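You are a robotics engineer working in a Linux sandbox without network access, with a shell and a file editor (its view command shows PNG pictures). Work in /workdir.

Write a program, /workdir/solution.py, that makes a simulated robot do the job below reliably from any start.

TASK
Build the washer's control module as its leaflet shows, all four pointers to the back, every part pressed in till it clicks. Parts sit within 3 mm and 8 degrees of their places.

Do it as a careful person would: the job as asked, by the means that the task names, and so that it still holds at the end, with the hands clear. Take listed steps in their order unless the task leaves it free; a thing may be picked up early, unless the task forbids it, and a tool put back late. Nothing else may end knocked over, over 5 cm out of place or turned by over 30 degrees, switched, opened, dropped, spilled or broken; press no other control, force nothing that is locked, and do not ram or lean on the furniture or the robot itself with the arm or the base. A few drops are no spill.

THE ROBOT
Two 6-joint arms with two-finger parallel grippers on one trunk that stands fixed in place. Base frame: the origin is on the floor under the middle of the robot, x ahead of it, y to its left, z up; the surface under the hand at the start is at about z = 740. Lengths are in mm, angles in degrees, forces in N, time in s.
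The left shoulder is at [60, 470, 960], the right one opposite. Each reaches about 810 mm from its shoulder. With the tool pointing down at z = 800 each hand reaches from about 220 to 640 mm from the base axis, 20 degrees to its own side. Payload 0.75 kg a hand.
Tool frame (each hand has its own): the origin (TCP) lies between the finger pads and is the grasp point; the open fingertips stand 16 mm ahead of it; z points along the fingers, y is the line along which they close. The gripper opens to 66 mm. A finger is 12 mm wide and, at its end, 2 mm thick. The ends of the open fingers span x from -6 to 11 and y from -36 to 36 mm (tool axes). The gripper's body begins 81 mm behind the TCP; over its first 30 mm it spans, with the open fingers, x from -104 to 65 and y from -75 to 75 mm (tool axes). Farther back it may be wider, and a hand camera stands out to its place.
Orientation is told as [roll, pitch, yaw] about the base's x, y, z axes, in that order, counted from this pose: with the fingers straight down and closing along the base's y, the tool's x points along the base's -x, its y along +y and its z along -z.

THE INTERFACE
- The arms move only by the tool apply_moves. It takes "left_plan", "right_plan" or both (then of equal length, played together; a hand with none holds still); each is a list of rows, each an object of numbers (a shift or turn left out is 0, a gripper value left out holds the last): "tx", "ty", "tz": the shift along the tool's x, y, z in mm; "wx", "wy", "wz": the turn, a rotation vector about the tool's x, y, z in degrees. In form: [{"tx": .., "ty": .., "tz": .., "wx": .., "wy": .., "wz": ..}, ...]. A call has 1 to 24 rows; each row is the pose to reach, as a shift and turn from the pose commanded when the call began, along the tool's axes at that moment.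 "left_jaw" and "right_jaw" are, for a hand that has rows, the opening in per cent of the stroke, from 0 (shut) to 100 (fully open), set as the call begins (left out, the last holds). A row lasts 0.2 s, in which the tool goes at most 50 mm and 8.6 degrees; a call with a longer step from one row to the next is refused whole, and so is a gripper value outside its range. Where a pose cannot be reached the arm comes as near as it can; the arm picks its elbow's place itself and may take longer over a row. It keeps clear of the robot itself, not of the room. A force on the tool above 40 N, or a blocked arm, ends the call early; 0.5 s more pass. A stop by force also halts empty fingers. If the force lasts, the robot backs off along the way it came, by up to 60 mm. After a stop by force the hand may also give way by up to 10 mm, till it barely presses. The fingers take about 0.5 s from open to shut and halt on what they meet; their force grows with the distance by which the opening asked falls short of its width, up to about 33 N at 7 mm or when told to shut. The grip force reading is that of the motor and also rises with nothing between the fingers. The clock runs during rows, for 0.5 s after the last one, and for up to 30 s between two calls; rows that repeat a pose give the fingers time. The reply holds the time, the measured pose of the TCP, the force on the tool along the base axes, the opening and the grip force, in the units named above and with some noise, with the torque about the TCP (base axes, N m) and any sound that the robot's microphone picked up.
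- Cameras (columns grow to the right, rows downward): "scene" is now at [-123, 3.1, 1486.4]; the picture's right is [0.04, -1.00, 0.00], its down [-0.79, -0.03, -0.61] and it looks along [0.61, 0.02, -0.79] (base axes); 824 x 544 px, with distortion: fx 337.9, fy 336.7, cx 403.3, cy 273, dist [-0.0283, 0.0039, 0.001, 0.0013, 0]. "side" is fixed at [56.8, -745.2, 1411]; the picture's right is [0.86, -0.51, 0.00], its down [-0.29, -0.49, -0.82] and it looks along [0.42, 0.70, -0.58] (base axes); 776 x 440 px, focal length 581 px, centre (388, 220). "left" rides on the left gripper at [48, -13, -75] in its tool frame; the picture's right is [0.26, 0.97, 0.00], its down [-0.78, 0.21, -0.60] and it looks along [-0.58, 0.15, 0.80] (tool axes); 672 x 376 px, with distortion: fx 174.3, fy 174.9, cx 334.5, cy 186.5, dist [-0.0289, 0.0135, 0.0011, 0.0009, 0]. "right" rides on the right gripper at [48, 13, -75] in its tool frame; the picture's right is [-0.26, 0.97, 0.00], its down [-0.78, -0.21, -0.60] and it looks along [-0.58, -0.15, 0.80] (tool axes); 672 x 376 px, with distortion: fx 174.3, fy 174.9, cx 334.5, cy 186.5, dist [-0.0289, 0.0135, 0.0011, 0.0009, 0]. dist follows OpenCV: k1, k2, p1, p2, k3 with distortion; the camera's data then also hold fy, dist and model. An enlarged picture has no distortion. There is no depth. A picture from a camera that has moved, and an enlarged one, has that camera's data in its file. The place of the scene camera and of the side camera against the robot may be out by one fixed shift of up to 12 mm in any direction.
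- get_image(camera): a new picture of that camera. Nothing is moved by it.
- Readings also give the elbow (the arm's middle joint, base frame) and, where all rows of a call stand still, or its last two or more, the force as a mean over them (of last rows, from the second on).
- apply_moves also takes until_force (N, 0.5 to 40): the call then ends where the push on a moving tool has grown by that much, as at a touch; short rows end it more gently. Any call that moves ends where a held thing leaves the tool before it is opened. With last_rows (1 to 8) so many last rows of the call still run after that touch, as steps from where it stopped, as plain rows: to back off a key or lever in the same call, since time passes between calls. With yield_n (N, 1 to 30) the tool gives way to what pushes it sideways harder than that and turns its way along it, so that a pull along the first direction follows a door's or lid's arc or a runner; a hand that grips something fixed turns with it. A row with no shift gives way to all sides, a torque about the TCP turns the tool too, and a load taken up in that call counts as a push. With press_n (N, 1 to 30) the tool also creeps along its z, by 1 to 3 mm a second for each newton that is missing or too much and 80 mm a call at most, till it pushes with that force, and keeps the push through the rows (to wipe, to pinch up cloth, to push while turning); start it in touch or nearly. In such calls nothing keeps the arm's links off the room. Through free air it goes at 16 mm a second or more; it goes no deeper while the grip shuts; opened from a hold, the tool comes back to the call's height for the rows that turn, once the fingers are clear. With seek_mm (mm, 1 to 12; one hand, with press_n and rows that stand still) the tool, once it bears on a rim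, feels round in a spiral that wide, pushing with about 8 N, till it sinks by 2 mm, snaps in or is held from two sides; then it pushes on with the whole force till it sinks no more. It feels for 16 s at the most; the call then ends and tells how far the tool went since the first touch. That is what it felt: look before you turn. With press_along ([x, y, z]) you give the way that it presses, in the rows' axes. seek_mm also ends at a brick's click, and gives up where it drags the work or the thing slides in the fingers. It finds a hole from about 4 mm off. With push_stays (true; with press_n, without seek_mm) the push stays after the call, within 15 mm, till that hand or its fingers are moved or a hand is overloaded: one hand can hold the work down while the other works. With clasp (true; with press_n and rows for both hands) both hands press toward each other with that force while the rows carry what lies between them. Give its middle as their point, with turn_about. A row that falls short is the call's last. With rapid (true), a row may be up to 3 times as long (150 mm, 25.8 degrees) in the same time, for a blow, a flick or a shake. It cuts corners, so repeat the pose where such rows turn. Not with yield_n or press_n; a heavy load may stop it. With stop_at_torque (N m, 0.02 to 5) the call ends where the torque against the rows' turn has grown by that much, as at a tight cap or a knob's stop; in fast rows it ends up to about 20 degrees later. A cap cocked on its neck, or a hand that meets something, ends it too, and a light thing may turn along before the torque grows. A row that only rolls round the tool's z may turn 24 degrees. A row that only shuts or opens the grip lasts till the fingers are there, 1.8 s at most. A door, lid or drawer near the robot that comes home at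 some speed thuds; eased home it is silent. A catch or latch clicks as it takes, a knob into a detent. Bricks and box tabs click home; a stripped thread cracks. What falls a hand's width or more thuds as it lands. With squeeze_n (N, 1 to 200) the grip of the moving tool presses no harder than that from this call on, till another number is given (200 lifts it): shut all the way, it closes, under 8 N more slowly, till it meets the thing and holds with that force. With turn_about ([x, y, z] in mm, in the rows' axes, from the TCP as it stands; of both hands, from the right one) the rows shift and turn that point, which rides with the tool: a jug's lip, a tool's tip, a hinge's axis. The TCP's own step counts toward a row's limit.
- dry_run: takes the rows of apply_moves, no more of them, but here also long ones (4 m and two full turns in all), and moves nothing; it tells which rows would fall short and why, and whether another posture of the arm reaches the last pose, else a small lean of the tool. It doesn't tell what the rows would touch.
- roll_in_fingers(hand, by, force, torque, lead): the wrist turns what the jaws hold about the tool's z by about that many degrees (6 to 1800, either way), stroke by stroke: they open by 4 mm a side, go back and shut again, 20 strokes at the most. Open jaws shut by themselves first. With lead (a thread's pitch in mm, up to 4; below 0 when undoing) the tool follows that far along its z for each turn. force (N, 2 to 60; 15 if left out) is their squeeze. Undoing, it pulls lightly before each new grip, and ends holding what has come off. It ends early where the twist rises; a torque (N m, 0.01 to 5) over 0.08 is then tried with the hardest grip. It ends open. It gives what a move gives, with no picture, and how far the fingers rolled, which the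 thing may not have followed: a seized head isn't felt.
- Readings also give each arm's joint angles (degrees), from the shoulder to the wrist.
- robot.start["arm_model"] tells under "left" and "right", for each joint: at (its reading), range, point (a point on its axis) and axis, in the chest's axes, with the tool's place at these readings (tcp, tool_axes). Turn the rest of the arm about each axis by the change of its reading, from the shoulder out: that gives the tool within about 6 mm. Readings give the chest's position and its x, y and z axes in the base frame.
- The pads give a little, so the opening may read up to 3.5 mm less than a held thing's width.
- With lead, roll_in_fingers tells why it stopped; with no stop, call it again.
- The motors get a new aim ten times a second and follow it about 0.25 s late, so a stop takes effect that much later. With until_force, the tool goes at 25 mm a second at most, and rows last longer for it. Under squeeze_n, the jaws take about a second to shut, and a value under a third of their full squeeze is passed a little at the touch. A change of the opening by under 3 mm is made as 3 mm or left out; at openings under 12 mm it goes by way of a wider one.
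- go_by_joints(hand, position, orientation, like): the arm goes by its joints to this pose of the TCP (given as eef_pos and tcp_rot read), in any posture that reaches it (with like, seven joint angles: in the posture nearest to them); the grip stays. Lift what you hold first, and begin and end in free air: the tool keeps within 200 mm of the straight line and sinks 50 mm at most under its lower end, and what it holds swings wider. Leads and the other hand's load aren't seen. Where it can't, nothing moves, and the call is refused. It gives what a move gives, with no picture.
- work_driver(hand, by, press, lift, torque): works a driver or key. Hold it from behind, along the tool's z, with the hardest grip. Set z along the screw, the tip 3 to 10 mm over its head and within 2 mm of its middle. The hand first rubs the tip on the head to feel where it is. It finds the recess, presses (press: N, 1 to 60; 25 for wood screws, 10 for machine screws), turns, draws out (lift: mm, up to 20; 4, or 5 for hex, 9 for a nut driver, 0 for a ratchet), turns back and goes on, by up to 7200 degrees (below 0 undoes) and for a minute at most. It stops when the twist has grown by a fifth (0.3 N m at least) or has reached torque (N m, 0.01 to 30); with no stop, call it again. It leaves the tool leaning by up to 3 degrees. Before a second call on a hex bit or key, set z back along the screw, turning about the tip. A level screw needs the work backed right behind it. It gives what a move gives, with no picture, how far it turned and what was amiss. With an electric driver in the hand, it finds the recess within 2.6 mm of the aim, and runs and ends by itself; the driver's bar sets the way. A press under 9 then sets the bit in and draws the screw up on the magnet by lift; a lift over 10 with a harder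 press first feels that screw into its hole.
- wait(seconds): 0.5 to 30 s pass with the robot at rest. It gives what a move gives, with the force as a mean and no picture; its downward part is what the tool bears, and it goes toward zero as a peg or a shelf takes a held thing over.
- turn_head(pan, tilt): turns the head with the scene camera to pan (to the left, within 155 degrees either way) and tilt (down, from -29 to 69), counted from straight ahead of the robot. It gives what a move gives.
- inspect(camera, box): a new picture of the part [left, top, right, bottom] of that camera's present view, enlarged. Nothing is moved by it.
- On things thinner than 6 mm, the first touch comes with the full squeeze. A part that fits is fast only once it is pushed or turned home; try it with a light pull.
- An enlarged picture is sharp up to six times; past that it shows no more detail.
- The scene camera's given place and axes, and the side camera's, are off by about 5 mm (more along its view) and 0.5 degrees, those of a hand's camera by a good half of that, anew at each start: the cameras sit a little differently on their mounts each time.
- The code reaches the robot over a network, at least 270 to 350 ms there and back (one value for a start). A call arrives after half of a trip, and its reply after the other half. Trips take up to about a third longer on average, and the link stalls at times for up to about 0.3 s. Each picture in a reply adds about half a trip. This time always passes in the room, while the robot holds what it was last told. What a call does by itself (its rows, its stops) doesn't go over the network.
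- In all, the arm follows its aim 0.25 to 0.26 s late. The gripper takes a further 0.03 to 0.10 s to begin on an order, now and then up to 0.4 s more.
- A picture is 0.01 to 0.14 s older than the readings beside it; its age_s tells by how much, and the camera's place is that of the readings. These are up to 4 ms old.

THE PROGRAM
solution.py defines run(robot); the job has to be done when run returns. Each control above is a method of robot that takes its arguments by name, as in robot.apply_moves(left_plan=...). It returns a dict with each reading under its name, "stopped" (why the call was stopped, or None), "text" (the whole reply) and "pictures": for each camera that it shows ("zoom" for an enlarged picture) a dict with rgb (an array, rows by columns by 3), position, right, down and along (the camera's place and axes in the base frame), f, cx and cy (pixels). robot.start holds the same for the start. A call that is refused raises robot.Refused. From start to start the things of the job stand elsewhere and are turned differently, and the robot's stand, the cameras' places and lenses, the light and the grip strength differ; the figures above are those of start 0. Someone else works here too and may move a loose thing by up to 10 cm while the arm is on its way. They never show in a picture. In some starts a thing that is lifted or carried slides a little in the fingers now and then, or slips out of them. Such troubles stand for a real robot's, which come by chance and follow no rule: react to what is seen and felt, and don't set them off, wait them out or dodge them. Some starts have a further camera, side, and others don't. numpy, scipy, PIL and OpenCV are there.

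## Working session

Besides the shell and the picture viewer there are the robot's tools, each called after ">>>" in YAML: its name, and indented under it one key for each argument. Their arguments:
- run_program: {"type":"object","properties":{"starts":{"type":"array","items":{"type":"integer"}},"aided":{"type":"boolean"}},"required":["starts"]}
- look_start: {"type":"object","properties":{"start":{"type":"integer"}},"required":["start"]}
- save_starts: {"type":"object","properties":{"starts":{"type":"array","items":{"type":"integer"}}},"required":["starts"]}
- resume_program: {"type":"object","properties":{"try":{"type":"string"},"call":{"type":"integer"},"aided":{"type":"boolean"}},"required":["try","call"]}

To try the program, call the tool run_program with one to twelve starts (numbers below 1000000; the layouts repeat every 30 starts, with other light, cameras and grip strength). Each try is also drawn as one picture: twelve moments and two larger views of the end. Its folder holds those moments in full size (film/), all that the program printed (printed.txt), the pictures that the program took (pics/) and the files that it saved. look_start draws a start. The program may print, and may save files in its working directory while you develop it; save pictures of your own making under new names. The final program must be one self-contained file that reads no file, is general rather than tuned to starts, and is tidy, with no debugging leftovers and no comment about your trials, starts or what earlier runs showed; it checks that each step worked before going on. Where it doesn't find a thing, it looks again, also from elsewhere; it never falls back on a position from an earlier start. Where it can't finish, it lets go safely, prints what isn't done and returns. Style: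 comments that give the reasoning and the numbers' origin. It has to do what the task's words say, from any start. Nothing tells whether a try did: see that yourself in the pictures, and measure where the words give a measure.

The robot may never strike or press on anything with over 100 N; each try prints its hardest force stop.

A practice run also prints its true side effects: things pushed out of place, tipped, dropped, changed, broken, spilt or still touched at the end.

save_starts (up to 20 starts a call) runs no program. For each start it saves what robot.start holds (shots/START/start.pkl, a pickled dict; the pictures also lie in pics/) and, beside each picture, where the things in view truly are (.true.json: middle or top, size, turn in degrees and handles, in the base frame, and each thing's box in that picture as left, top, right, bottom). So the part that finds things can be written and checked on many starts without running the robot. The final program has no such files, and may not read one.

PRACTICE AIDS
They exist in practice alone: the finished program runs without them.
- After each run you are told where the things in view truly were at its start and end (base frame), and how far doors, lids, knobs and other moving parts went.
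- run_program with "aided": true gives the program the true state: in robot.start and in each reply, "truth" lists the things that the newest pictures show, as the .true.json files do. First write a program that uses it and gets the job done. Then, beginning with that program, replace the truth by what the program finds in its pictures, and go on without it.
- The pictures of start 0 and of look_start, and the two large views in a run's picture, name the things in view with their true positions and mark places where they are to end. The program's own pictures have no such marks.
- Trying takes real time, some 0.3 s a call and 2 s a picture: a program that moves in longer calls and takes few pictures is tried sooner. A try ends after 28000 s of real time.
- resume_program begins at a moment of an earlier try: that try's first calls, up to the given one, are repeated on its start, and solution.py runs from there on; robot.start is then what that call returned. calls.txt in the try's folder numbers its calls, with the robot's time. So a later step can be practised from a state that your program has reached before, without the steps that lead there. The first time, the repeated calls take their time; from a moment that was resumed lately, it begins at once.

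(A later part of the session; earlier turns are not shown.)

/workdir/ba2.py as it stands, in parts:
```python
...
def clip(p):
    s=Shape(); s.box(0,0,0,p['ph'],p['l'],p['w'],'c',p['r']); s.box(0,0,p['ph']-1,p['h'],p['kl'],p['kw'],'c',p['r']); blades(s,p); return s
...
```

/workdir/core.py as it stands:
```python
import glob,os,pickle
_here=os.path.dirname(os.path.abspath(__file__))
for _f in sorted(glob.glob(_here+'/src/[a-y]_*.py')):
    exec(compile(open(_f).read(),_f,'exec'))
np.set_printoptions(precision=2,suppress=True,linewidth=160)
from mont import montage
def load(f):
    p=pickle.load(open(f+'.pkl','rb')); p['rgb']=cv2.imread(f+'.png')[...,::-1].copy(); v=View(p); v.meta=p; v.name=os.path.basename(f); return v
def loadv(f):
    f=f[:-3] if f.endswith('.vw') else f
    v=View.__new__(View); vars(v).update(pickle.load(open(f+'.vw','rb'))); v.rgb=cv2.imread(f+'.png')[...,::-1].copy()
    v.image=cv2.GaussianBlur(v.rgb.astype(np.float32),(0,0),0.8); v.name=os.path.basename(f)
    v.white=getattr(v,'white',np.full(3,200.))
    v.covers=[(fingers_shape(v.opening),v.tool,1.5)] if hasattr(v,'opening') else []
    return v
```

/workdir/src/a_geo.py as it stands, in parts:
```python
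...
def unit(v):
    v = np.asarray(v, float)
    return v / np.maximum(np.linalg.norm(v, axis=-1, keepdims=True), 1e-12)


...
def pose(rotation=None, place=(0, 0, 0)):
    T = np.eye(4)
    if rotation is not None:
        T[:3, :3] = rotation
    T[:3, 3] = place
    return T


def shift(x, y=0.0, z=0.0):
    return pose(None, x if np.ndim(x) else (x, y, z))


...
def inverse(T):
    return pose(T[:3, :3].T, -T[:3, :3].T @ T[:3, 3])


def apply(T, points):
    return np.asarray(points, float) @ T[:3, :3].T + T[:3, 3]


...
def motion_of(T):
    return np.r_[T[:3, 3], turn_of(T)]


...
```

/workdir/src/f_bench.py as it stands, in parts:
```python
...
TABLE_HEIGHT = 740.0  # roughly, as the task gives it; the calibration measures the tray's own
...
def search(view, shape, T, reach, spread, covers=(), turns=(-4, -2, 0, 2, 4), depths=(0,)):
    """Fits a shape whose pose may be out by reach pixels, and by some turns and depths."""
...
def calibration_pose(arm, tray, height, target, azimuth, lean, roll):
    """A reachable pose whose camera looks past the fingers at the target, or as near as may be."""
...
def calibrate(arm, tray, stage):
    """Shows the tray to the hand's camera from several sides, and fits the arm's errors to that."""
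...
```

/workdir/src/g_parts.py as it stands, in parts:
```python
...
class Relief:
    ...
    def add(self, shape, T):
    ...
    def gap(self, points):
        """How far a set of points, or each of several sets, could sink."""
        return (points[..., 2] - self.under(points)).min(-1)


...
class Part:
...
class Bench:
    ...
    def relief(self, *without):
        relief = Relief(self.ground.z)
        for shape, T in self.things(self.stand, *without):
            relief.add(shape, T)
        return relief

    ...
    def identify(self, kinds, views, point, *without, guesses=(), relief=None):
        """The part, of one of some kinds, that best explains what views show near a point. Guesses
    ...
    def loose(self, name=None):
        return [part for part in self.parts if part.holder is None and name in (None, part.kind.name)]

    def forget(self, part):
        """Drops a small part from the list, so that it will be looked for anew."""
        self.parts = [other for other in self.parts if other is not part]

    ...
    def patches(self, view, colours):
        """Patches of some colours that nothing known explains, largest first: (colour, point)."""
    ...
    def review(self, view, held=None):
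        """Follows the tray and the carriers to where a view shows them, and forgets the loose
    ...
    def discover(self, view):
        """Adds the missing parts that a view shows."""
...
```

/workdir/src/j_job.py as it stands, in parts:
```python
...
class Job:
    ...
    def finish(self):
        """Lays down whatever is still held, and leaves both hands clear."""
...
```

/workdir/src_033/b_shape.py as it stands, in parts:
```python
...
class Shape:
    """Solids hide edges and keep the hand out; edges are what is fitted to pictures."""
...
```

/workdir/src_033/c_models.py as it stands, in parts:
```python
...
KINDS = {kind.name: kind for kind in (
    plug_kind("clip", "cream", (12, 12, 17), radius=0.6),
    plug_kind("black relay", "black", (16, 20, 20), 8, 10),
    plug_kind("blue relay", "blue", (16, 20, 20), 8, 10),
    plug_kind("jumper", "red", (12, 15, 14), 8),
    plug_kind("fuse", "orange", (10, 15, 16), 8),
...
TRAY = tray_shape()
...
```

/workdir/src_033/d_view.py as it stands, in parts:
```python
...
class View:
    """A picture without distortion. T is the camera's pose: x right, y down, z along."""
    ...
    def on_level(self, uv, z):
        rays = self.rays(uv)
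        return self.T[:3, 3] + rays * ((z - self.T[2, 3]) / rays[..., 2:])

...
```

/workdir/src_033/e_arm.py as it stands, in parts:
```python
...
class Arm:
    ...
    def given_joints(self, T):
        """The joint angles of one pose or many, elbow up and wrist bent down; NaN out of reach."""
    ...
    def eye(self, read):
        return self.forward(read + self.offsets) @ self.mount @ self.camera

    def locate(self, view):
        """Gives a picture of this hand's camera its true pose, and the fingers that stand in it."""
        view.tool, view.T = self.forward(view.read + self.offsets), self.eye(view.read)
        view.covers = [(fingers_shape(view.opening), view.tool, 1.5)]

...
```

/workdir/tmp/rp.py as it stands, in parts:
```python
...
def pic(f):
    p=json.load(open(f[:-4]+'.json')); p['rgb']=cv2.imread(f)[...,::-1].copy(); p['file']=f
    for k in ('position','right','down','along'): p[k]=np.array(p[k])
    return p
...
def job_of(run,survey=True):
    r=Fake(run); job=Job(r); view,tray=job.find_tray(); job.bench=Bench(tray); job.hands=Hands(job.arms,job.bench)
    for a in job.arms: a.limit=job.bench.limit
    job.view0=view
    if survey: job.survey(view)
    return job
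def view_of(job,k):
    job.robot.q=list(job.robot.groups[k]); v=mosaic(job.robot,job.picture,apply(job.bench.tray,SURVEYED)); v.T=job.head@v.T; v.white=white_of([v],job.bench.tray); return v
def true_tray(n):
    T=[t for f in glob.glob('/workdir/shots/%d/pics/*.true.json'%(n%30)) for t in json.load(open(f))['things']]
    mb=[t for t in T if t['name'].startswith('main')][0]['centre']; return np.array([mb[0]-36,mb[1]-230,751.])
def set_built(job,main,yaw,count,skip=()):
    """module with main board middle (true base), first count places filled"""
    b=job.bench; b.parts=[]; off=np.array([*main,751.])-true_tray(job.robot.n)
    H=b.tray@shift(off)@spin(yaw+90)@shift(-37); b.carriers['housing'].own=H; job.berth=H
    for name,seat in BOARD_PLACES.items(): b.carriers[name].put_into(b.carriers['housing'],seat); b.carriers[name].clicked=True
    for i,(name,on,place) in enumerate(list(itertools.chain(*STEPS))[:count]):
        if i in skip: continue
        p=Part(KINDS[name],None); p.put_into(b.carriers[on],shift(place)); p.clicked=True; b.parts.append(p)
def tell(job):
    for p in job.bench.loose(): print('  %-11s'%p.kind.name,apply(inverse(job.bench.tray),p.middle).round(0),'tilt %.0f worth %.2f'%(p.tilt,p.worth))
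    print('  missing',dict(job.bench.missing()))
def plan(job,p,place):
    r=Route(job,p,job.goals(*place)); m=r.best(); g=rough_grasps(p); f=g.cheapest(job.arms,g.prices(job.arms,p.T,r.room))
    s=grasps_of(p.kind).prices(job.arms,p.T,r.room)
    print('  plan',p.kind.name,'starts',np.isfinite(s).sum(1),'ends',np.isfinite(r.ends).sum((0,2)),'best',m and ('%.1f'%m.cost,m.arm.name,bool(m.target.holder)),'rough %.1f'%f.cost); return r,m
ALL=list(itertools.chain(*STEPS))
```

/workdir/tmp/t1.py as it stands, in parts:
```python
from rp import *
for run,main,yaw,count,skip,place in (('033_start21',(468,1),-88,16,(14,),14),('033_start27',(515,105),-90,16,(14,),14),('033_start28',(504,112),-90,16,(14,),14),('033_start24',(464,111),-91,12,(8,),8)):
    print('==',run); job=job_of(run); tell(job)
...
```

```bash
cd /workdir && cat >> tmp/rp.py <<'E'
def recal(job):
    """redo the calibration from the run's hand pictures (read pose from the picture's own)"""
    r=job.robot; num=lambda f:int(os.path.basename(f).split('_')[0]); fn='/workdir/cache/recal_%s.pkl'%r.run
    if os.path.exists(fn):
        for a,d in zip(job.arms,pickle.load(open(fn,'rb'))): vars(a).update(d)
        return
    F=[f for f in r.hand if num(f)<num(r.groups[1][0])]; tray=job.bench.tray; stage=Shape().add(TRAY,np.eye(4))
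    for c in job.bench.carriers.values(): stage.add(c.kind.shape,inverse(tray)@c.T)
    for a in job.arms:
        def look(point,size,a=a):
            v=View(pic(F.pop(0))); a.read=a.given_joints(v.T@inverse(a.camera)); v.read,v.opening,v.white=a.read,66,a.white; a.locate(v); return v
        a.look,a.travel=look,lambda *x:None
        print(calibrate(a,tray,stage),a.offsets,motion_of(inverse(shift(a.shoulder))@a.base@shift(a.shoulder))); del a.look,a.travel
    pickle.dump([{k:getattr(a,k) for k in ('offsets','base','mount','white')} for a in job.arms],open(fn,'wb'))
E
cat > tmp/t3.py <<'E'
from rp import *
job=job_of('033_start20',False); b=job.bench; b.review(job.view0); recal(job)
set_built(job,(465,4),-90,7)
for n,T,w in pickle.load(open('tmp/l20.pkl','rb')): b.parts.append(Part(KINDS[n],T,w))
p=b.loose('fuse')[0]; t=time.time()
r,m=plan(job,p,ALL[7]); print(time.time()-t)
S=r.stations; both=np.isfinite(r.table).any(2).all(1)&np.isfinite(r.extra)
print('both arms',both.sum(),collections.Counter(tuple(apply(inverse(b.tray)@S.poses[t],p.kind.middle).round()[:2].tolist()) for t in np.flatnonzero(both)))
f=r.finish(); print('finish',np.isfinite(f).sum(1),f.min(1))
E
time python tmp/t3.py 2>&1 | grep -v "^follows"; grep -h "pressed False" runs/03[0-2]_*/log.txt | python -c "
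import sys,re,numpy as np,cv2
o=[]
for l in sys.stdin:
    v=np.array(re.search(r'\[(.*?)\]',l).group(1).split(),float); p=v[:3]+cv2.Rodrigues(np.radians(v[3:]))[0]@[0,0,-8]; o.append((round(np.hypot(*v[:2]),1),round(np.hypot(*p[:2]),1)))
print([(float(a),float(b)) for a,b in sorted(o)[-14:]],len(o))"
```

```text
left 8 [0.3 0.4 0.4 0.2 0.3 0.1 0.8 0.1]
True [ 0.14 -0.21 -0.11 -0.52  0.64 -1.5 ] [ 1.06 -9.2  -1.44 -0.02  0.32  0.  ]
right 8 [0.7 0.4 0.6 0.2 1.  0.2 0.4 0.5]
True [-0.5  -0.25  0.01  2.05 -2.32  4.18] [ -9.21 -12.14  -0.62   0.25   0.24   0.  ]
  plan fuse starts [51  0] ends [  0 194] best None rough 3.8
2.852030038833618
both arms 0 Counter()
finish [  0 529] [ inf 0.03]
[(2.4, 2.4), (2.4, 2.4), (2.6, 2.8), (2.7, 2.9), (2.9, 2.8), (2.9, 2.9), (2.9, 3.1), (3.8, 3.8), (3.9, 3.9), (4.0, 3.9), (4.2, 4.2), (4.6, 4.9), (5.4, 5.8), (7.5, 14.5)] 146
real	0m28.854s
user	0m28.527s
sys	0m0.384s
```

```bash
cd /workdir && cat > tmp/ed.py <<'E'
def sub(f,a,b,n=1):
    f='/workdir/src/'+f+'.py'; s=open(f).read(); assert s.count(a)==n,(f,a,s.count(a)); open(f,'w').write(s.replace(a,b))
E
cd tmp && python - <<'E'
from ed import sub
sub('g_parts','''def landings(kind, R, eye, ray, relief):
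    """The poses, with the part's middle on a ray, in which it just touches what is below."""
    turned = pose(R) @ shift(-kind.middle)
    heights = np.arange(TABLE_HEIGHT + 75, TABLE_HEIGHT, -0.5)
    middles = eye + ray * ((heights - eye[2]) / min(ray[2], -0.1))[:, None]
    gaps = relief.gap(apply(turned, kind.probes) + middles[:, None])
''','''def slimmed(kind, T, by=3.5):
    """A part's probes drawn in toward its middle, so that a wall which it touches, and seems to
    overlap by the error of a sighting, does not count as bearing it."""
    out = (apply(T, kind.probes) - apply(T, kind.middle)) * (1, 1, 0)
    return apply(T, kind.probes) - unit(out) * np.linalg.norm(out, axis=1, keepdims=True).clip(0, by)


def landings(kind, R, eye, ray, relief, slimmer):
    """The poses, with the part's middle on a ray, in which it just touches what is below."""
    turned = pose(R) @ shift(-kind.middle)
    heights = np.arange(TABLE_HEIGHT + 75, TABLE_HEIGHT, -0.5)
    middles = eye + ray * ((heights - eye[2]) / min(ray[2], -0.1))[:, None]
    gaps = relief.gap(slimmed(kind, turned, slimmer) + middles[:, None])
''')
sub('g_parts','landings(kind, R, eye, ray, relief):\n            if anyhow','landings(kind, R, eye, ray, relief, 0 if anyhow else SLIMMER):\n            if anyhow')
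sub('g_parts','def slimmed(kind, T, by=3.5):','def slimmed(kind, T, by=SLIMMER):')
sub('g_parts','relief.gap(apply(other, kind.probes)) > -4','relief.gap(slimmed(kind, other)) > -4')
sub('g_parts','''are compared

''','''are compared
SLIMMER = 3.5             # how far a part that lies against a wall may seem to reach into it

''')
E
cd .. && cat > tmp/t2.py <<'E'
from rp import *
for run,main,yaw,count,skip,name,P in (('033_start21',(468,1),-88,16,(14,),'knob',(387,-362,749)),('033_start27',(515,105),-90,16,(14,),'knob',(604,-261,749)),('033_start28',(504,112),-90,16,(14,),'knob',(631,62,750))):
    job=job_of(run,False); b=job.bench; b.review(job.view0); recal(job); set_built(job,main,yaw,count,skip); v=view_of(job,-1); b.review(v)
    p=apply(b.tray,np.array(P)-true_tray(job.robot.n)); k=KINDS[name]
    print(run,'tray',apply(inverse(b.tray),p))
    for c,q in b.patches(v,{k.colour}):
        f=b.identify([k],[v],q); print('  patch',apply(inverse(b.tray),q).round(),'%.2f'%f.worth,f.T is not None and (f.middle-p,round(f.tilt)))
    b.discover(v); tell(job)
    for q in b.loose(): plan(job,q,ALL[14]); b.forget(q)
    print(' sweep poses',[calibration_pose(arm,b.tray,job.hands.height,(x,y),30,35,180) is not None for x, y, arm in itertools.product((110, -60, -190), (60, 280), job.arms)])
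    num=lambda f:int(os.path.basename(f).split('_')[0])
    for fn in [f for f in job.robot.hand if num(f)>num(job.robot.groups[-2][0])]:
        h=View(pic(fn)); a=job.arms[0]
        a=min(job.arms,key=lambda a:np.nan_to_num(abs(a.given_joints(h.T@inverse(a.camera))[3]),nan=999))
        h.read,h.opening,h.white=a.given_joints(h.T@inverse(a.camera)),66,a.white; a.locate(h)
        b.discover(h); print(' hand',num(fn),a.name,'aim',apply(inverse(b.tray),h.on_level(np.array([336,188.]),751)).round()); tell(job)
        for q in b.loose(): b.forget(q)
E
time python tmp/t2.py 2>&1 | grep -v "^follows\|^True\|^left\|^right\|missing"
```

```text
033_start21 tray [-133. -382.   -2.]
  patch [-137. -384.    8.] -inf False
  patch [-104.  -97.    8.] -inf False
 sweep poses [True, True, True, True, True, True, False, False, True, True, True, True]
 hand 951 left aim [84. 69.  0.]
 hand 957 right aim [ 83. -66.   0.]
  knob        [ 190. -234.   -1.] tilt 0 worth 0.50
 hand 969 left aim [83. 69.  0.]
 hand 975 right aim [ 75. -69.   0.]
  knob        [ 191. -233.   -1.] tilt 0 worth 0.50
033_start27 tray [ -16. -381.   -2.]
  patch [173. -94.   8.] 0.33 (array([201.64, 301.75,   2.94]), 112)
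  patch [ -20. -382.    8.] 0.40 (array([ 0.37, -0.32,  0.65]), 0)
  patch [-158.  -89.    8.] -inf False
  patch [-65. -74.   8.] -inf False
  knob        [ -16. -381.   -1.] tilt 0 worth 0.40
  plan knob starts [ 0 45] ends [110  51] best ('9.1', 'right', False) rough 5.3
 sweep poses [True, True, True, True, False, True, True, True, False, True, True, True]
 hand 1640 left aim [79. 69.  0.]
  knob        [185. -51.   1.] tilt 83 worth 0.39
033_start28 tray [111.  -8.  -1.]
  patch [104. -10.   8.] 0.62 (array([-0.31, -0.47,  0.8 ]), 90)
  patch [-70. -31.   8.] -inf False
  patch [ 171. -335.    8.] 0.09 (array([  63.44, -326.15,    0.8 ]), 90)
  knob        [111.  -8.  -0.] tilt 90 worth 0.62
  plan knob starts [0 0] ends [157  78] best None rough 11.0
 sweep poses [True, True, True, True, True, True, True, False, True, True, False, True]
 hand 1267 left aim [77. 71.  0.]
  knob        [106.  -2.  10.] tilt 89 worth 0.39
 hand 1273 right aim [ 74. -70.   0.]
  knob        [111.  -8.  -0.] tilt 90 worth 0.72
 hand 1280 left aim [ 79. 290.   0.]
 hand 1284 right aim [  80. -289.    0.]
  knob        [110.  -9.  -0.] tilt 90 worth 0.51
 hand 1295 left aim [77. 71.  0.]
  knob        [106.  -2.  10.] tilt 85 worth 0.38
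 hand 1301 right aim [ 80. -69.   0.]
  knob        [111.  -8.  -0.] tilt 90 worth 0.72
real	2m1.946s
user	2m0.555s
sys	0m0.773s
```

```bash
cd /workdir; ls; wc -l src/*; cat tmp/ed.py
```

```text
__pycache__
all.txt
ba.py
ba2.py
cache
cal.py
cal2.py
cal3.py
core.py
dev.py
exp.py
exp2.py
exp3.py
exp3b.py
exp3c.py
exp4.py
exp_a.py
exp_b.py
final.py
fr.py
grip.py
jid.py
jid2.py
jid3.py
lst.py
meas.py
mk.sh
mont.py
nest.py
nest2.py
pics
runs
shots
solution.py
src
src_028
src_029
src_031
src_032
src_033
src_ctx10
src_ctx3
src_ctx5
src_ctx7a
start0
tmp
truth.py
v.py
x_setup.py
xdev.py
    12 src/a_doc.py
    83 src/a_geo.py
   108 src/b_shape.py
   248 src/c_models.py
   301 src/d_view.py
   324 src/e_arm.py
   189 src/f_bench.py
   545 src/g_parts.py
   283 src/h_plan.py
   527 src/i_hands.py
   402 src/j_job.py
  3022 total
def sub(f,a,b,n=1):
    f='/workdir/src/'+f+'.py'; s=open(f).read(); assert s.count(a)==n,(f,a,s.count(a)); open(f,'w').write(s.replace(a,b))
```

```bash
cd /workdir; cat src/g_parts.py
```

```text
# ---------------------------------------------------------------------------------------------
# The relief of all that stands on the table.
# ---------------------------------------------------------------------------------------------

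class Relief:
    """Heights in cells of 1 mm. The hand comes down from above, so they tell all it can meet."""

    ORIGIN, SIZE = np.array([200, -640]), (720, 1280)

    def __init__(self, z):
        self.z = np.full(self.SIZE, z, np.float32)  # a level, or another relief's heights

    def add(self, shape, T):
        for corners, planes, _ in shape.solids:
            corners, normals = apply(T, corners), planes[:, :3] @ T[:3, :3].T
            low = np.floor(corners[:, :2].min(0) - self.ORIGIN).astype(int).clip(0, self.SIZE)
            high = np.ceil(corners[:, :2].max(0) - self.ORIGIN + 1).astype(int).clip(0, self.SIZE)
            x = np.arange(low[0], high[0])[:, None] + self.ORIGIN[0] - T[0, 3]
            y = np.arange(low[1], high[1])[None, :] + self.ORIGIN[1] - T[1, 3]
            top, bottom = corners[:, 2].max(), corners[:, 2].min()
            for (nx, ny, nz), offset in zip(normals, planes[:, 3]):
                # Upright faces count as very steep; 0.3 mm more keeps thin pins from dropping out.
                z = T[2, 3] - (nx * x + ny * y + offset - 0.3 * (1 - abs(nz))) \
                    / (nz if abs(nz) > 1e-3 else 1e-3)
                top, bottom = (top, np.maximum(bottom, z)) if nz < -1e-3 \
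                    else (np.minimum(top, z), bottom)
            window = self.z[low[0]:high[0], low[1]:high[1]]
            np.maximum(window, np.where(top >= bottom, top, 0), out=window, casting="unsafe")
        return self

    def grown(self, margin):
        disc = cv2.getStructuringElement(cv2.MORPH_ELLIPSE, (2 * margin + 1,) * 2)
        return Relief(cv2.dilate(self.z, disc))

    def under(self, points):
        i = np.rint(points[..., 0] - self.ORIGIN[0]).astype(int).clip(0, self.SIZE[0] - 1)
        j = np.rint(points[..., 1] - self.ORIGIN[1]).astype(int).clip(0, self.SIZE[1] - 1)
        return self.z[i, j]

    def gap(self, points):
        """How far a set of points, or each of several sets, could sink."""
        return (points[..., 2] - self.under(points)).min(-1)


# ---------------------------------------------------------------------------------------------
# Finding loose parts: by colour, then by silhouette, then by edges.
# ---------------------------------------------------------------------------------------------

# Colours against white, measured in pictures: the mean and the spread of log(red / green),
# log(blue / green) and log(brightness). The table's wood throws a warm light on what lies on it, so
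# black and cream have a second entry for the sides of such parts.
COLOURS = (("mat", (-0.22, 0.12, -0.4), (0.05, 0.04, 0.4)),
           ("wood", (0.16, -0.26, -0.25), (0.05, 0.06, 0.35)),
           ("shadow", (0.21, -0.33, -0.9), (0.06, 0.07, 0.35)),
           ("black", (-0.03, 0.05, -1.55), (0.13, 0.12, 0.33)),
           ("black", (0.13, -0.14, -1.35), (0.08, 0.06, 0.27)),
           ("blue", (-0.56, 0.57, -0.5), (0.15, 0.10, 0.45)),
           ("red", (0.85, -0.06, -0.55), (0.22, 0.08, 0.55)),
           ("orange", (0.46, -0.68, -0.3), (0.08, 0.16, 0.5)),
           ("yellow", (0.11, -0.77, -0.25), (0.06, 0.18, 0.4)),
           ("green", (-0.66, -0.45, -0.6), (0.16, 0.14, 0.45)),
           ("cream", (0.015, -0.12, -0.25), (0.03, 0.04, 0.45)),
           ("cream", (0.06, -0.165, -0.5), (0.035, 0.035, 0.2)),
           ("white", (-0.015, 0.015, -0.1), (0.035, 0.03, 0.3)),
           ("brass", (0.02, -0.33, -1.1), (0.12, 0.16, 0.4)))
MAT_COLOUR = np.array([0.505, 0.635, 0.725])  # the steadiest measure of a camera's white
NAMES = list(dict.fromkeys(colour[0] for colour in COLOURS)) + ["grey"]
DECOYS = {"display": "red", "jumper": "black"}  # its digits and its loop are no pins
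FLOOR, HIDDEN = 100, 101  # more values of a backdrop than the colours' numbers
GRAIN = 0.6               # mm to a pixel while silhouettes are compared
SLIMMER = 3.5             # how far a part that lies against a wall may seem to reach into it


def colour_shares(rgb, white):
    """For each colour, how likely each pixel has it."""
    level = np.log(rgb.astype(np.float32) / np.float32(white) + 0.04)
    features = (level[..., 0] - level[..., 1], level[..., 2] - level[..., 1], level.max(-1))
    odds = collections.defaultdict(float)
    for name, means, spreads in COLOURS:
        square = sum(((f - m) / s) ** 2 for f, m, s in zip(features, means, spreads))
        odds[name] += (1 + square / 8) ** -5.5 / float(np.prod(spreads))  # a bell with wide skirts
    total = sum(odds.values()) + 0.3
    return {name: odd / total for name, odd in odds.items()}


def white_of(views, tray):
    """How white looks to a camera, from the mat in its pictures."""
    grid = apply(tray, [(x, y, 0) for x in range(-200, 90, 8) for y in range(-340, 340, 8)])
    seen = []
    for view in views:
        uv = view.project(grid)
        seen.append(view.colours(uv[view.inside(uv) & (apply(inverse(view.T), grid)[:, 2] > 0)]))
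    rgb = np.vstack(seen)[:, 0]
    return np.median(rgb[(rgb[:, 2] > 1.15 * rgb[:, 0]) & (rgb[:, 1] > 60)], 0) / MAT_COLOUR


def backdrop(view, things):
    """The depths and the colours' numbers that the known things, as (shape, pose), would show."""
    depth = np.full((view.height, view.width), 1e5, np.float32)
    labels = np.full(depth.shape, FLOOR, np.uint8)
    for shape, T in things:
        view.cast(shape, T, depth, labels, lambda c: FLOOR if c == "mat" else NAMES.index(c))
    for shape, T, _ in view.covers:
        view.cast(shape, T, depth, labels, lambda c: HIDDEN)
    labels[view.rgb.max(2) == 0] = HIDDEN  # outside the picture
    return depth, labels


def near_mask(mask, reach):
    return cv2.dilate(mask.astype(np.uint8), np.ones((2 * reach + 1,) * 2, np.uint8)) > 0


class Spot:
    """The surroundings of a point in one view, ready to be compared with poses of a part."""

    def __init__(self, view, point, things, size=76.0):
        self.view = view.facing(point, size, GRAIN)
        self.close = np.linalg.norm(point - view.T[:3, 3]) / view.f < 0.3  # mm to a pixel
        self.sharp = view.facing(point, size, 0.2 if self.close else 0.3)
        self.shares = colour_shares(self.view.rgb, view.white)
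        self.depth, self.behind = backdrop(self.view, things)
        self.maps = {}

    def evidence(self, kind):
        """One layer for each of the kind's colours: from 1 where it shows to -1 where it does not.

        It is near 0 where something else may stand before the part, or would look the same."""
        if kind.name not in self.maps:
            shares, layers = self.shares, []
            hidden = near_mask(self.behind == HIDDEN, 2)
            floor = shares["mat"] + shares["wood"]
            against = np.where(near_mask(self.behind != FLOOR, 1), 0.3, 0.4 + 0.6 * floor)
            for colour in kind.colours:
                p = shares[colour]
                if colour == "brass":  # pins are thin and take on their surroundings' colour
                    own = shares[kind.colour] + shares.get(DECOYS.get(kind.name), 0)
                    p = np.maximum(p, 0.6 * (1 - floor - own).clip(0))
                elif colour == kind.colour:  # across print and highlights
                    p = cv2.morphologyEx(p, cv2.MORPH_CLOSE, np.ones((5, 5), np.uint8))
                    if self.close:  # a whole face may glare, or lie in the hand's shadow
                        other = (1 - floor - shares["shadow"]) * (self.behind == FLOOR)
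                        p = np.maximum(p, 0.55 * other)
                same = near_mask(self.behind == NAMES.index(colour), 2)
                layer = np.where(hidden, 0, np.where(same, 0.5 * (p - 0.5).clip(None, 0),
                                                     p - (1 - p) * against))
                # Pins and marks are small but tell which way the part lies: they count more. What
                # the body earns where they are is theirs too, so that they are not a loss.
                layers.append(1.5 * layer + layers[0].clip(0) if layers else layer)
            self.maps[kind.name] = np.dstack(layers).astype(np.float32)
        return self.maps[kind.name]

    def gain(self, kind, T):
        """The area, in square mm, that a pose explains less that which speaks against it."""
        image = np.zeros(self.behind.shape, np.uint8)
        self.view.cast(kind.shape, T, self.depth + 0.5, image, lambda c: 1 + kind.colours.index(c))
        evidence = self.evidence(kind)
        around = near_mask(image, 5) & ~near_mask(image, 2)  # the colour should end with the part
        return GRAIN ** 2 * (sum(evidence[image == k + 1, k].sum() for k in range(len(kind.colours)))
                             - 0.6 * evidence[around, 0].clip(0).sum())

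    def shown(self, kind, T):
        """The share of a pose's silhouette that nothing known hides."""
        images = np.zeros((2, *self.behind.shape), np.uint8)
        for image, depth in zip(images, (self.depth + 0.5, np.full_like(self.depth, 1e5))):
            self.view.cast(kind.shape, T, depth, image, lambda c: 1)
        return images[0, self.behind != HIDDEN].sum() / max(images[1].sum(), 1)

    def slide(self, kind, T, reach):
        """Slides a rough drawing of a pose across the picture: the best gain, its middle's ray."""
        image = np.zeros(self.behind.shape, np.uint8)
        height = apply(inverse(T), self.view.T[:3, 3])[2]
        for corners, _, colour in sorted(kind.shape.solids,  # they are stacked along Z
                                         key=lambda solid: -abs(height - solid[0][:, 2].mean())):
            self.view.paint(image, apply(T, corners), 1 + kind.colours.index(colour))
        u, v, width, height = cv2.boundingRect(image)
        if not width:
            return -np.inf, None
        left, top = max(u - reach, 0), max(v - reach, 0)
        drawing = image[v:v + height, u:u + width, None] == 1 + np.arange(len(kind.colours))
        gains = cv2.matchTemplate(
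            self.evidence(kind)[top:v + height + reach, left:u + width + reach],
            drawing.astype(np.float32), cv2.TM_CCORR)
        _, gain, _, (du, dv) = cv2.minMaxLoc(gains)
        middle = self.view.project(apply(T, kind.middle)) + (left + du - u, top + dv - v)
        return gain * GRAIN ** 2, self.view.rays(middle)


def any_turns(count):
    """Evenly spread orientations, by the super-Fibonacci spiral."""
    s = np.arange(count) + 0.5
    r, a, b = np.sqrt(s / count), 2 * np.pi * s / np.sqrt(2), 2 * np.pi * s / 1.533751168755
    rest = np.sqrt(1 - r ** 2)
    turns = Rotation.from_quat(np.c_[r * np.sin(a), r * np.cos(a), rest * np.sin(b),
                                     rest * np.cos(b)]).as_matrix()
    return turns


def slimmed(kind, T, by=SLIMMER):
    """A part's probes drawn in toward its middle, so that a wall which it touches, and seems to
    overlap by the error of a sighting, does not count as bearing it."""
    out = (apply(T, kind.probes) - apply(T, kind.middle)) * (1, 1, 0)
    return apply(T, kind.probes) - unit(out) * np.linalg.norm(out, axis=1, keepdims=True).clip(0, by)


def landings(kind, R, eye, ray, relief, slimmer):
    """The poses, with the part's middle on a ray, in which it just touches what is below."""
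    turned = pose(R) @ shift(-kind.middle)
    heights = np.arange(TABLE_HEIGHT + 75, TABLE_HEIGHT, -0.5)
    middles = eye + ray * ((heights - eye[2]) / min(ray[2], -0.1))[:, None]
    gaps = relief.gap(slimmed(kind, turned, slimmer) + middles[:, None])
    touching = np.flatnonzero((gaps[:-1] > 0) & (gaps[1:] <= 0))
    return [shift(middles[k] - EZ * max(gaps[k + 1], -0.5) * (gaps[k] < 1) + ray * 0.3) @ turned
            for k in touching]


def judge(kind, T, spots, spread, covers):
    """Fits a pose by its edges. Returns its worth (square mm explained, on average) and the pose."""
    views, close = [spot.sharp for spot in spots], spots[0].close
    T, share, _ = fit(views, kind.shape, T, spread, covers, (7, 4, 2.5) if close else (5, 3, 2))
    if not close:
        return np.mean([spot.gain(kind, T) for spot in spots]) + 0.7 * kind.area * (share - 0.7), T
    # From close by, edges are surer than colours; a part shows about 4 * sqrt(area) mm of them. But
    # they are sharper than a camera's pose is known, so each view may place the part by itself.
    worth = 0.0
    for spot, view in zip(spots, views):
        free = fit([view], kind.shape, T, (2, 2, 2, 3, 3, 3), covers, (4, 2.5, 1.5))[0]
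        worth += 0.55 * spot.gain(kind, free) \
            + 0.11 * np.sqrt(kind.area) * sum(support(view, kind, free, covers))
    return worth / len(spots), T


def spread_for(T, across, up, tilt, yaw):
    """A covariance that is given in the base's axes, in those of a pose."""
    carry = np.kron(np.eye(2), T[:3, :3].T)
    return carry @ np.diag(np.array([across, across, up, tilt, tilt, yaw]) ** 2) @ carry.T


def rest_turns(kind, rests):
    """The orientations of a kind on some of its rests, at all yaws that differ."""
    return [about(2, yaw) @ rest[:3, :3] for k, rest in enumerate(rests)
            for yaw in np.arange(0, 180 if abs(rest[2, 2]) > 0.99 and not kind.round else 360,
                                 12.0 if k == 0 or not kind.round else 45.0)]


def best_pose(kind, spots, point, relief, covers, turns=None, most=10, reach=16):
    """Looks for a part near a point: resting in one of some orientations, or else leaning anyhow."""
    spot, eye, anyhow = spots[0], spots[0].view.T[:3, 3], turns is None
    if anyhow:
        turns = [R for R in any_turns(500 if kind.round else 1400) if kind.round or R[2, 0] > 0]
    slid = [(*spot.slide(kind, pose(R, point) @ shift(-kind.middle), int(reach / GRAIN)), R)
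            for R in turns]
    slid.sort(key=lambda item: -item[0])
    found, tried = [], []
    for gain, ray, R in slid[:60]:
        if len(tried) == most or gain < max(0.7 * slid[0][0], 0.1 * kind.area):
            break
        if any(np.trace(R.T @ other) > 2.87 for other in tried):  # within 20 degrees
            continue
        tried.append(R)
        for T in landings(kind, R, eye, ray, relief, 0 if anyhow else SLIMMER):
            if anyhow:
                found.append(judge(kind, T, spots, spread_for(T, 3, 1.5, 12, 12), covers))
                continue
            lowest = apply(T, kind.probes)[:, 2].min()
            if relief.under(apply(T, kind.middle)) > lowest - 1.5:
                worth, T = judge(kind, T, spots, spread_for(T, 2.5, 0.3, 0.7, 8), covers)
                # What is rare has to explain more: lying on top of something, tilted or upside
                # down, or a knob that doesn't stand.
                rarity = 0.07 * (lowest > TABLE_HEIGHT + MAT_HEIGHT + 3) \
                    + (0.12 * (R[2, 2] < 0.9) if kind.round
                       else 0.04 * (R[2, 2] < -0.9 or 0.3 < R[2, 2] < 0.9))
                found.append((worth - rarity * kind.area, T))
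    return max(found, key=lambda item: item[0], default=(-np.inf, None))


# ---------------------------------------------------------------------------------------------
# The bench: where everything is believed to be.
# ---------------------------------------------------------------------------------------------

LEAFLET_X = 165.0  # the leaflet leans back from a foot that is 50 mm or more behind the mat
SEAT_GAP = 1.0     # a part that has clicked stands this high over its socket
NEEDED = collections.Counter(name for name, _, _ in itertools.chain(*STEPS))


def sliding(A, B):
    """The level motion that gives pose A the place and the yaw of pose B."""
    return shift(*B[:2, 3]) @ spin(heading(B[:3, 0]) - heading(A[:3, 0])) @ shift(*-A[:2, 3])


class Part:
    def __init__(self, kind, T, worth=1.0):
        self.kind, self.worth = kind, worth  # worth: about 1 for a part in plain sight
        self.holder, self.own = None, T      # what it has been put into, and its pose on that
        self.clicked, self.punches = False, 0
        self.sticks = False                  # whether it has been found to lift the module along

    def put_into(self, holder, seat):
        self.holder, self.own = holder, shift(0, 0, SEAT_GAP * (self.kind.name in KINDS)) @ seat
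        self.punches = 0

    @property
    def T(self):
        return self.own if self.holder is None else self.holder.T @ self.own

    @property
    def middle(self):
        return apply(self.T, self.kind.middle)

    @property
    def tilt(self):
        return angle_between(self.T[:3, 2], EZ)

    @property
    def root(self):
        return self if self.holder is None else self.holder.root

    def slide_to(self, T):
        """Takes over the place and the yaw of a pose, with all that it is built into."""
        self.root.own = sliding(self.T, T) @ self.root.own

    def alike(self, T):
        """Of a pose and its half turn, if that is as good, the one nearer to the present pose."""
        if self.kind.pins and (self.T[:3, :2] * T[:3, :2]).sum() < 0:
            return T @ spin(180)
        return T


class Bench:
    def __init__(self, tray):
        self.level, self.limit = tray[2, 3], tray[0, 3] + LEAFLET_X
        self.stand = Part(Kind("tray", TRAY, [((0, 0, 0), (0, 0, 0))], 0.0), tray)
        self.ground = Relief(self.level - MAT_HEIGHT).add(TRAY, tray)
        self.carriers = {name: Part(kind, tray @ STAND_PLACES[name])
                         for name, kind in CARRIERS.items()}
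        self.parts = []
        self.shunned = []      # the (arm, tool pose) at which something has gone wrong
        self.mirages = []      # the (kind, point) of parts that a close look did not find
        self.suspects = set()  # the (carrier, x, y) of seats in which a part was last seen askew

    @property
    def tray(self):
        return self.stand.T

    def things(self, *without):
        """All that is known, as (shape, pose), but for some parts or carriers."""
        return [(part.kind.shape, part.T) for part in
                [self.stand, *self.carriers.values(), *self.parts] if part not in without]

    def relief(self, *without):
        relief = Relief(self.ground.z)
        for shape, T in self.things(self.stand, *without):
            relief.add(shape, T)
        return relief

    def clearance(self, points, relief=None, above=1.0):
        """How far points are from all that stands on the mat, and from the mat's edge."""
        z = (relief or self.ground).z - self.level
        free = ((z < above) & (z > -3)).astype(np.uint8)
        return Relief(cv2.distanceTransform(free, cv2.DIST_L2, 5)).under(points)

    def covers(self, view, point, *without, reach=45.0):
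        """The solids that may stand between a camera and what is near a point."""
        sight, shape = unit(view.T[:3, 3] - point), Shape()
        for thing, T in self.things(*without):
            for solid in thing.solids:
                corners = apply(T, solid[0]) - point
                radius = np.linalg.norm(np.ptp(corners, axis=0)) / 2
                middle = corners.mean(0)
                if np.linalg.norm(middle - sight * max(middle @ sight, 0)) < radius + reach:
                    single = Shape()
                    single.solids = [solid]
                    shape.add(single, T)
        return [(shape, np.eye(4), 0.0)]

    def identify(self, kinds, views, point, *without, guesses=(), relief=None):
        """The part, of one of some kinds, that best explains what views show near a point. Guesses
        are poses in which there is reason to expect the first kind."""
        things, relief = self.things(*without), relief or self.relief(*without)
        spots = [Spot(view, point, things) for view in views]
        covers = self.covers(views[0], point, *without)
        found = []
        for kind in kinds:
            for rests, most in ((kind.rests, 6), (kind.tilts, 2)):
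                found.append((*best_pose(kind, spots, point, relief, covers,
                                         rest_turns(kind, rests), most), kind))
            for top, _ in NESTS if kind.pins else ():
                T = self.tray @ shift(top)
                if np.linalg.norm(T[:2, 3] - point[:2]) < 25:
                    found.append((*judge(kind, T, spots, (1.5, 2, 0.5, 2, 2, 8), covers), kind))
        for T in guesses:
            spread = spread_for(T, 1.5, 0.5, 2, 4) if len(guesses) == 1 else (1.5, 1.5, 1.5, 4, 4, 4)
            worth, T = judge(kinds[0], T, spots, spread, covers)
            found.append((worth + 0.07 * kinds[0].area, T, kinds[0]))
        worth, T, kind = max(found, key=lambda item: item[0])
        if worth < 0.85 * kind.area and (guesses or worth > 0.05 * kind.area):
            for kind in kinds:  # leaning on something is rare: it has to explain clearly more
                worth, T = best_pose(kind, spots, point, relief, covers)
                rarity = 0.16 if kind.round else 0.13 if spots[0].close else 0.09
                found.append((worth - rarity * kind.area, T, kind))
        for _, T, kind in sorted(found, key=lambda item: -item[0])[:3 if spots[0].close else 1]:
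            for other in (T @ turn for turn in kind.lookalikes if T is not None):
                if relief.gap(slimmed(kind, other)) > -4:
                    worth, other = judge(kind, other, spots, spread_for(other, 1.5, 1, 4, 4), covers)
                    found.append((worth - 0.08 * kind.area, other, kind))
        worth, T, kind = max(found, key=lambda item: item[0])
        return Part(kind, T, worth / kind.area)

    def loose(self, name=None):
        return [part for part in self.parts if part.holder is None and name in (None, part.kind.name)]

    def forget(self, part):
        """Drops a small part from the list, so that it will be looked for anew."""
        self.parts = [other for other in self.parts if other is not part]

    def socket_under(self, part):
        """The carrier and the seat of a socket that a loose part may stand in, or None."""
        for name, on, place in itertools.chain(*STEPS):
            off = apply(inverse(self.carriers[on].T), part.middle) - place
            if name == part.kind.name and np.hypot(*off[:2]) < 12 and off[2] > 0:
                return self.carriers[on], shift(place)
        return None

    def missing(self):
        return NEEDED - collections.Counter(part.kind.name for part in self.parts)

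    def patches(self, view, colours):
        """Patches of some colours that nothing known explains, largest first: (colour, point)."""
        gap = np.linalg.norm(view.T[:3, 3] - view.on_level(
            np.array([view.width, view.height]) / 2, self.level))
        small = view.scaled(min(gap / view.f / 0.9, 1))  # about 0.9 mm to a pixel
        shares, behind = colour_shares(small.rgb, view.white), backdrop(small, self.things())[1]
        found = []
        for colour in colours:
            mask = (shares[colour] > 0.5) & ~near_mask(behind == NAMES.index(colour), 3) \
                & ~near_mask(behind == HIDDEN, 4)
            if colour == "black":  # shadows lie along and under things
                mask &= (shares[colour] > 0.75) & ~near_mask(behind != FLOOR, 3)
            mask = cv2.morphologyEx(mask.astype(np.uint8), cv2.MORPH_OPEN, np.ones((4, 4), np.uint8))
            _, _, stats, middles = cv2.connectedComponentsWithStats(mask)
            for area, uv in zip(stats[1:, cv2.CC_STAT_AREA], middles[1:]):
                point = small.on_level(uv, self.level + 8)
                x, y, _ = apply(inverse(self.tray), point)
                if 25 < area < 6000 and -262 < x < 230 and abs(y) < 480 \
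                        and self.ground.under(point) < self.level + 25:
                    found.append((area, colour, point))
        return [item[1:] for item in sorted(found, key=lambda item: -item[0])]

    def built(self, holder, *without):
        """A carrier's shape with all that has been put into it, and those parts."""
        shape, parts = Shape().add(holder.kind.shape, np.eye(4)), []
        for part in [*self.carriers.values(), *self.parts]:
            if part.holder is holder and part not in without:
                inner, more = self.built(part, *without)
                shape.add(inner, part.own, 0.5)
                parts += [part, *more]
        return shape, parts

    def review(self, view, held=None):
        """Follows the tray and the carriers to where a view shows them, and forgets the loose
        parts that are not where they were."""
        self.follow_tray(view)
        for carrier in self.carriers.values():
            if carrier.holder is None and carrier is not held:
                self.follow(carrier, view)
        for part in self.loose():
            # From afar, a part that stands on a socket is hard to tell from the module's own.
            if part is not held and part.middle[2] < self.level + 28:
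                spot = Spot(view, part.middle, self.things(part))
                worth, _ = judge(part.kind, part.T, [spot], spread_for(part.T, 1.5, 0.5, 1.5, 4),
                                 self.covers(view, part.middle, part))
                shown = spot.shown(part.kind, part.T)
                if shown > 0.35 and worth < (0.5 * shown - 0.25) * part.kind.area:
                    print("forgets", part.kind.name, worth / part.kind.area, shown)  # DEV
                    self.forget(part)

    def follow_tray(self, view):
        """The tray is loose too, and what lies on it goes along."""
        covers = [(shape, T, 1.0) for shape, T in self.things(self.stand)]
        T, share, _ = refit([view], TRAY, self.tray, (5, 5, 0.2, 0.05, 0.05, 1), covers, 0.8)
        if share < 0.7:
            T, share, _ = search(view, TRAY, self.tray, 150, (8, 8, 0.2, 0.05, 0.05, 2), covers)
        off, turned = distance(T, self.tray)
        print("follows tray %.2f" % share, motion_of(inverse(self.tray) @ T))  # DEV
        if share > 0.6 and (off > 0.8 or turned > 0.15):
            change = sliding(self.tray, T)
            for part in [*self.carriers.values(), *self.parts]:
                if part.holder is None and self.ground.under(part.middle) > self.level - 1:
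                    part.own = change @ part.own
            self.stand.own = change @ self.tray
            self.ground = Relief(self.level - MAT_HEIGHT).add(TRAY, self.tray)

    def follow(self, carrier, view):
        shape = self.built(carrier)[0]
        T, share, _ = refit([view], shape, carrier.T, (3, 3, 0.5, 0.4, 0.4, 2), enough=0.8)
        print("follows %s %.2f" % (carrier.kind.name, share), motion_of(inverse(carrier.T) @ T))  # DEV
        if share > 0.75 and carrier.tilt < 0.5:
            carrier.slide_to(T)
            return
        # Someone has moved it, or it has fallen: it may lie on the mat, or lean on something.
        found = [(sliding(carrier.T, T) @ carrier.T, share + 0.03) if carrier.tilt < 0.5
                 else (T, share - 0.05)]
        low = self.level - shape.corners[:, 2].min()
        for z in (low, low + 10) if carrier.kind.entry else (low,):
            guesses = [shift(*carrier.T[:2, 3], z) @ spin(turn) for turn in range(-180, 180, 4)]
            for _, guess in slide(view.scaled(0.4), shape, guesses, 150, stride=2)[:4]:
                guess = shift(view.on_level(view.project(guess[:3, 3]), z)) \
                    @ spin(heading(guess[:3, 0]))
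                T, share, _ = refit([view], shape, guess, (5, 5, 0.5, 0.4, 0.4, 4), enough=0.8)
                found.append((sliding(guess, T) @ guess, share))
                T, share, _ = refit([view], shape, guess, (5, 5, 4, 5, 8, 4), enough=0.8)
                found.append((T, share - 0.05))
        T, share = max(found, key=lambda item: item[1])
        print("   search %.2f" % share, motion_of(inverse(carrier.T) @ T))  # DEV
        if share > 0.62:
            carrier.own = T
        elif share < 0.5 and carrier.kind.name == "housing":  # the hands must not go near it blind
            raise Trouble("the housing is not to be seen")

    def discover(self, view):
        """Adds the missing parts that a view shows."""
        for _ in range(3):  # parts that touch make one patch: each round takes one of them
            missing, relief = self.missing(), self.relief()
            kinds = [KINDS[name] for name in missing]
            found = [self.identify([kind for kind in kinds if kind.colour == colour], [view], point,
                                   relief=relief)
                     for colour, point in self.patches(view, {kind.colour for kind in kinds})]
            count = len(self.parts)
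            for part in sorted(found, key=lambda part: -part.worth * part.kind.area ** 0.3):
                if self.credible(part) and self.missing()[part.kind.name] and all(
                        np.linalg.norm(np.cross(other.middle - part.middle,
                                                unit(part.middle - view.T[:3, 3]))) > 10
                        for other in self.parts):
                    self.parts.append(part)
            if count == len(self.parts) or not self.missing():
                return

    def credible(self, part):
        """Whether a sighting is worth a close look. Shadows and the wood's grain can pass for black
        and cream; for the bright colours a glimpse will do, unless it has misled before."""
        if part.worth < 0.22:
            return False
        misled = any(kind is part.kind and np.linalg.norm(point - part.middle) < 15
                     for kind, point in self.mirages)
        dull = part.kind.colour in ("black", "cream", "white")
        return part.worth > (0.55 if misled else 0.36 * dull)
```

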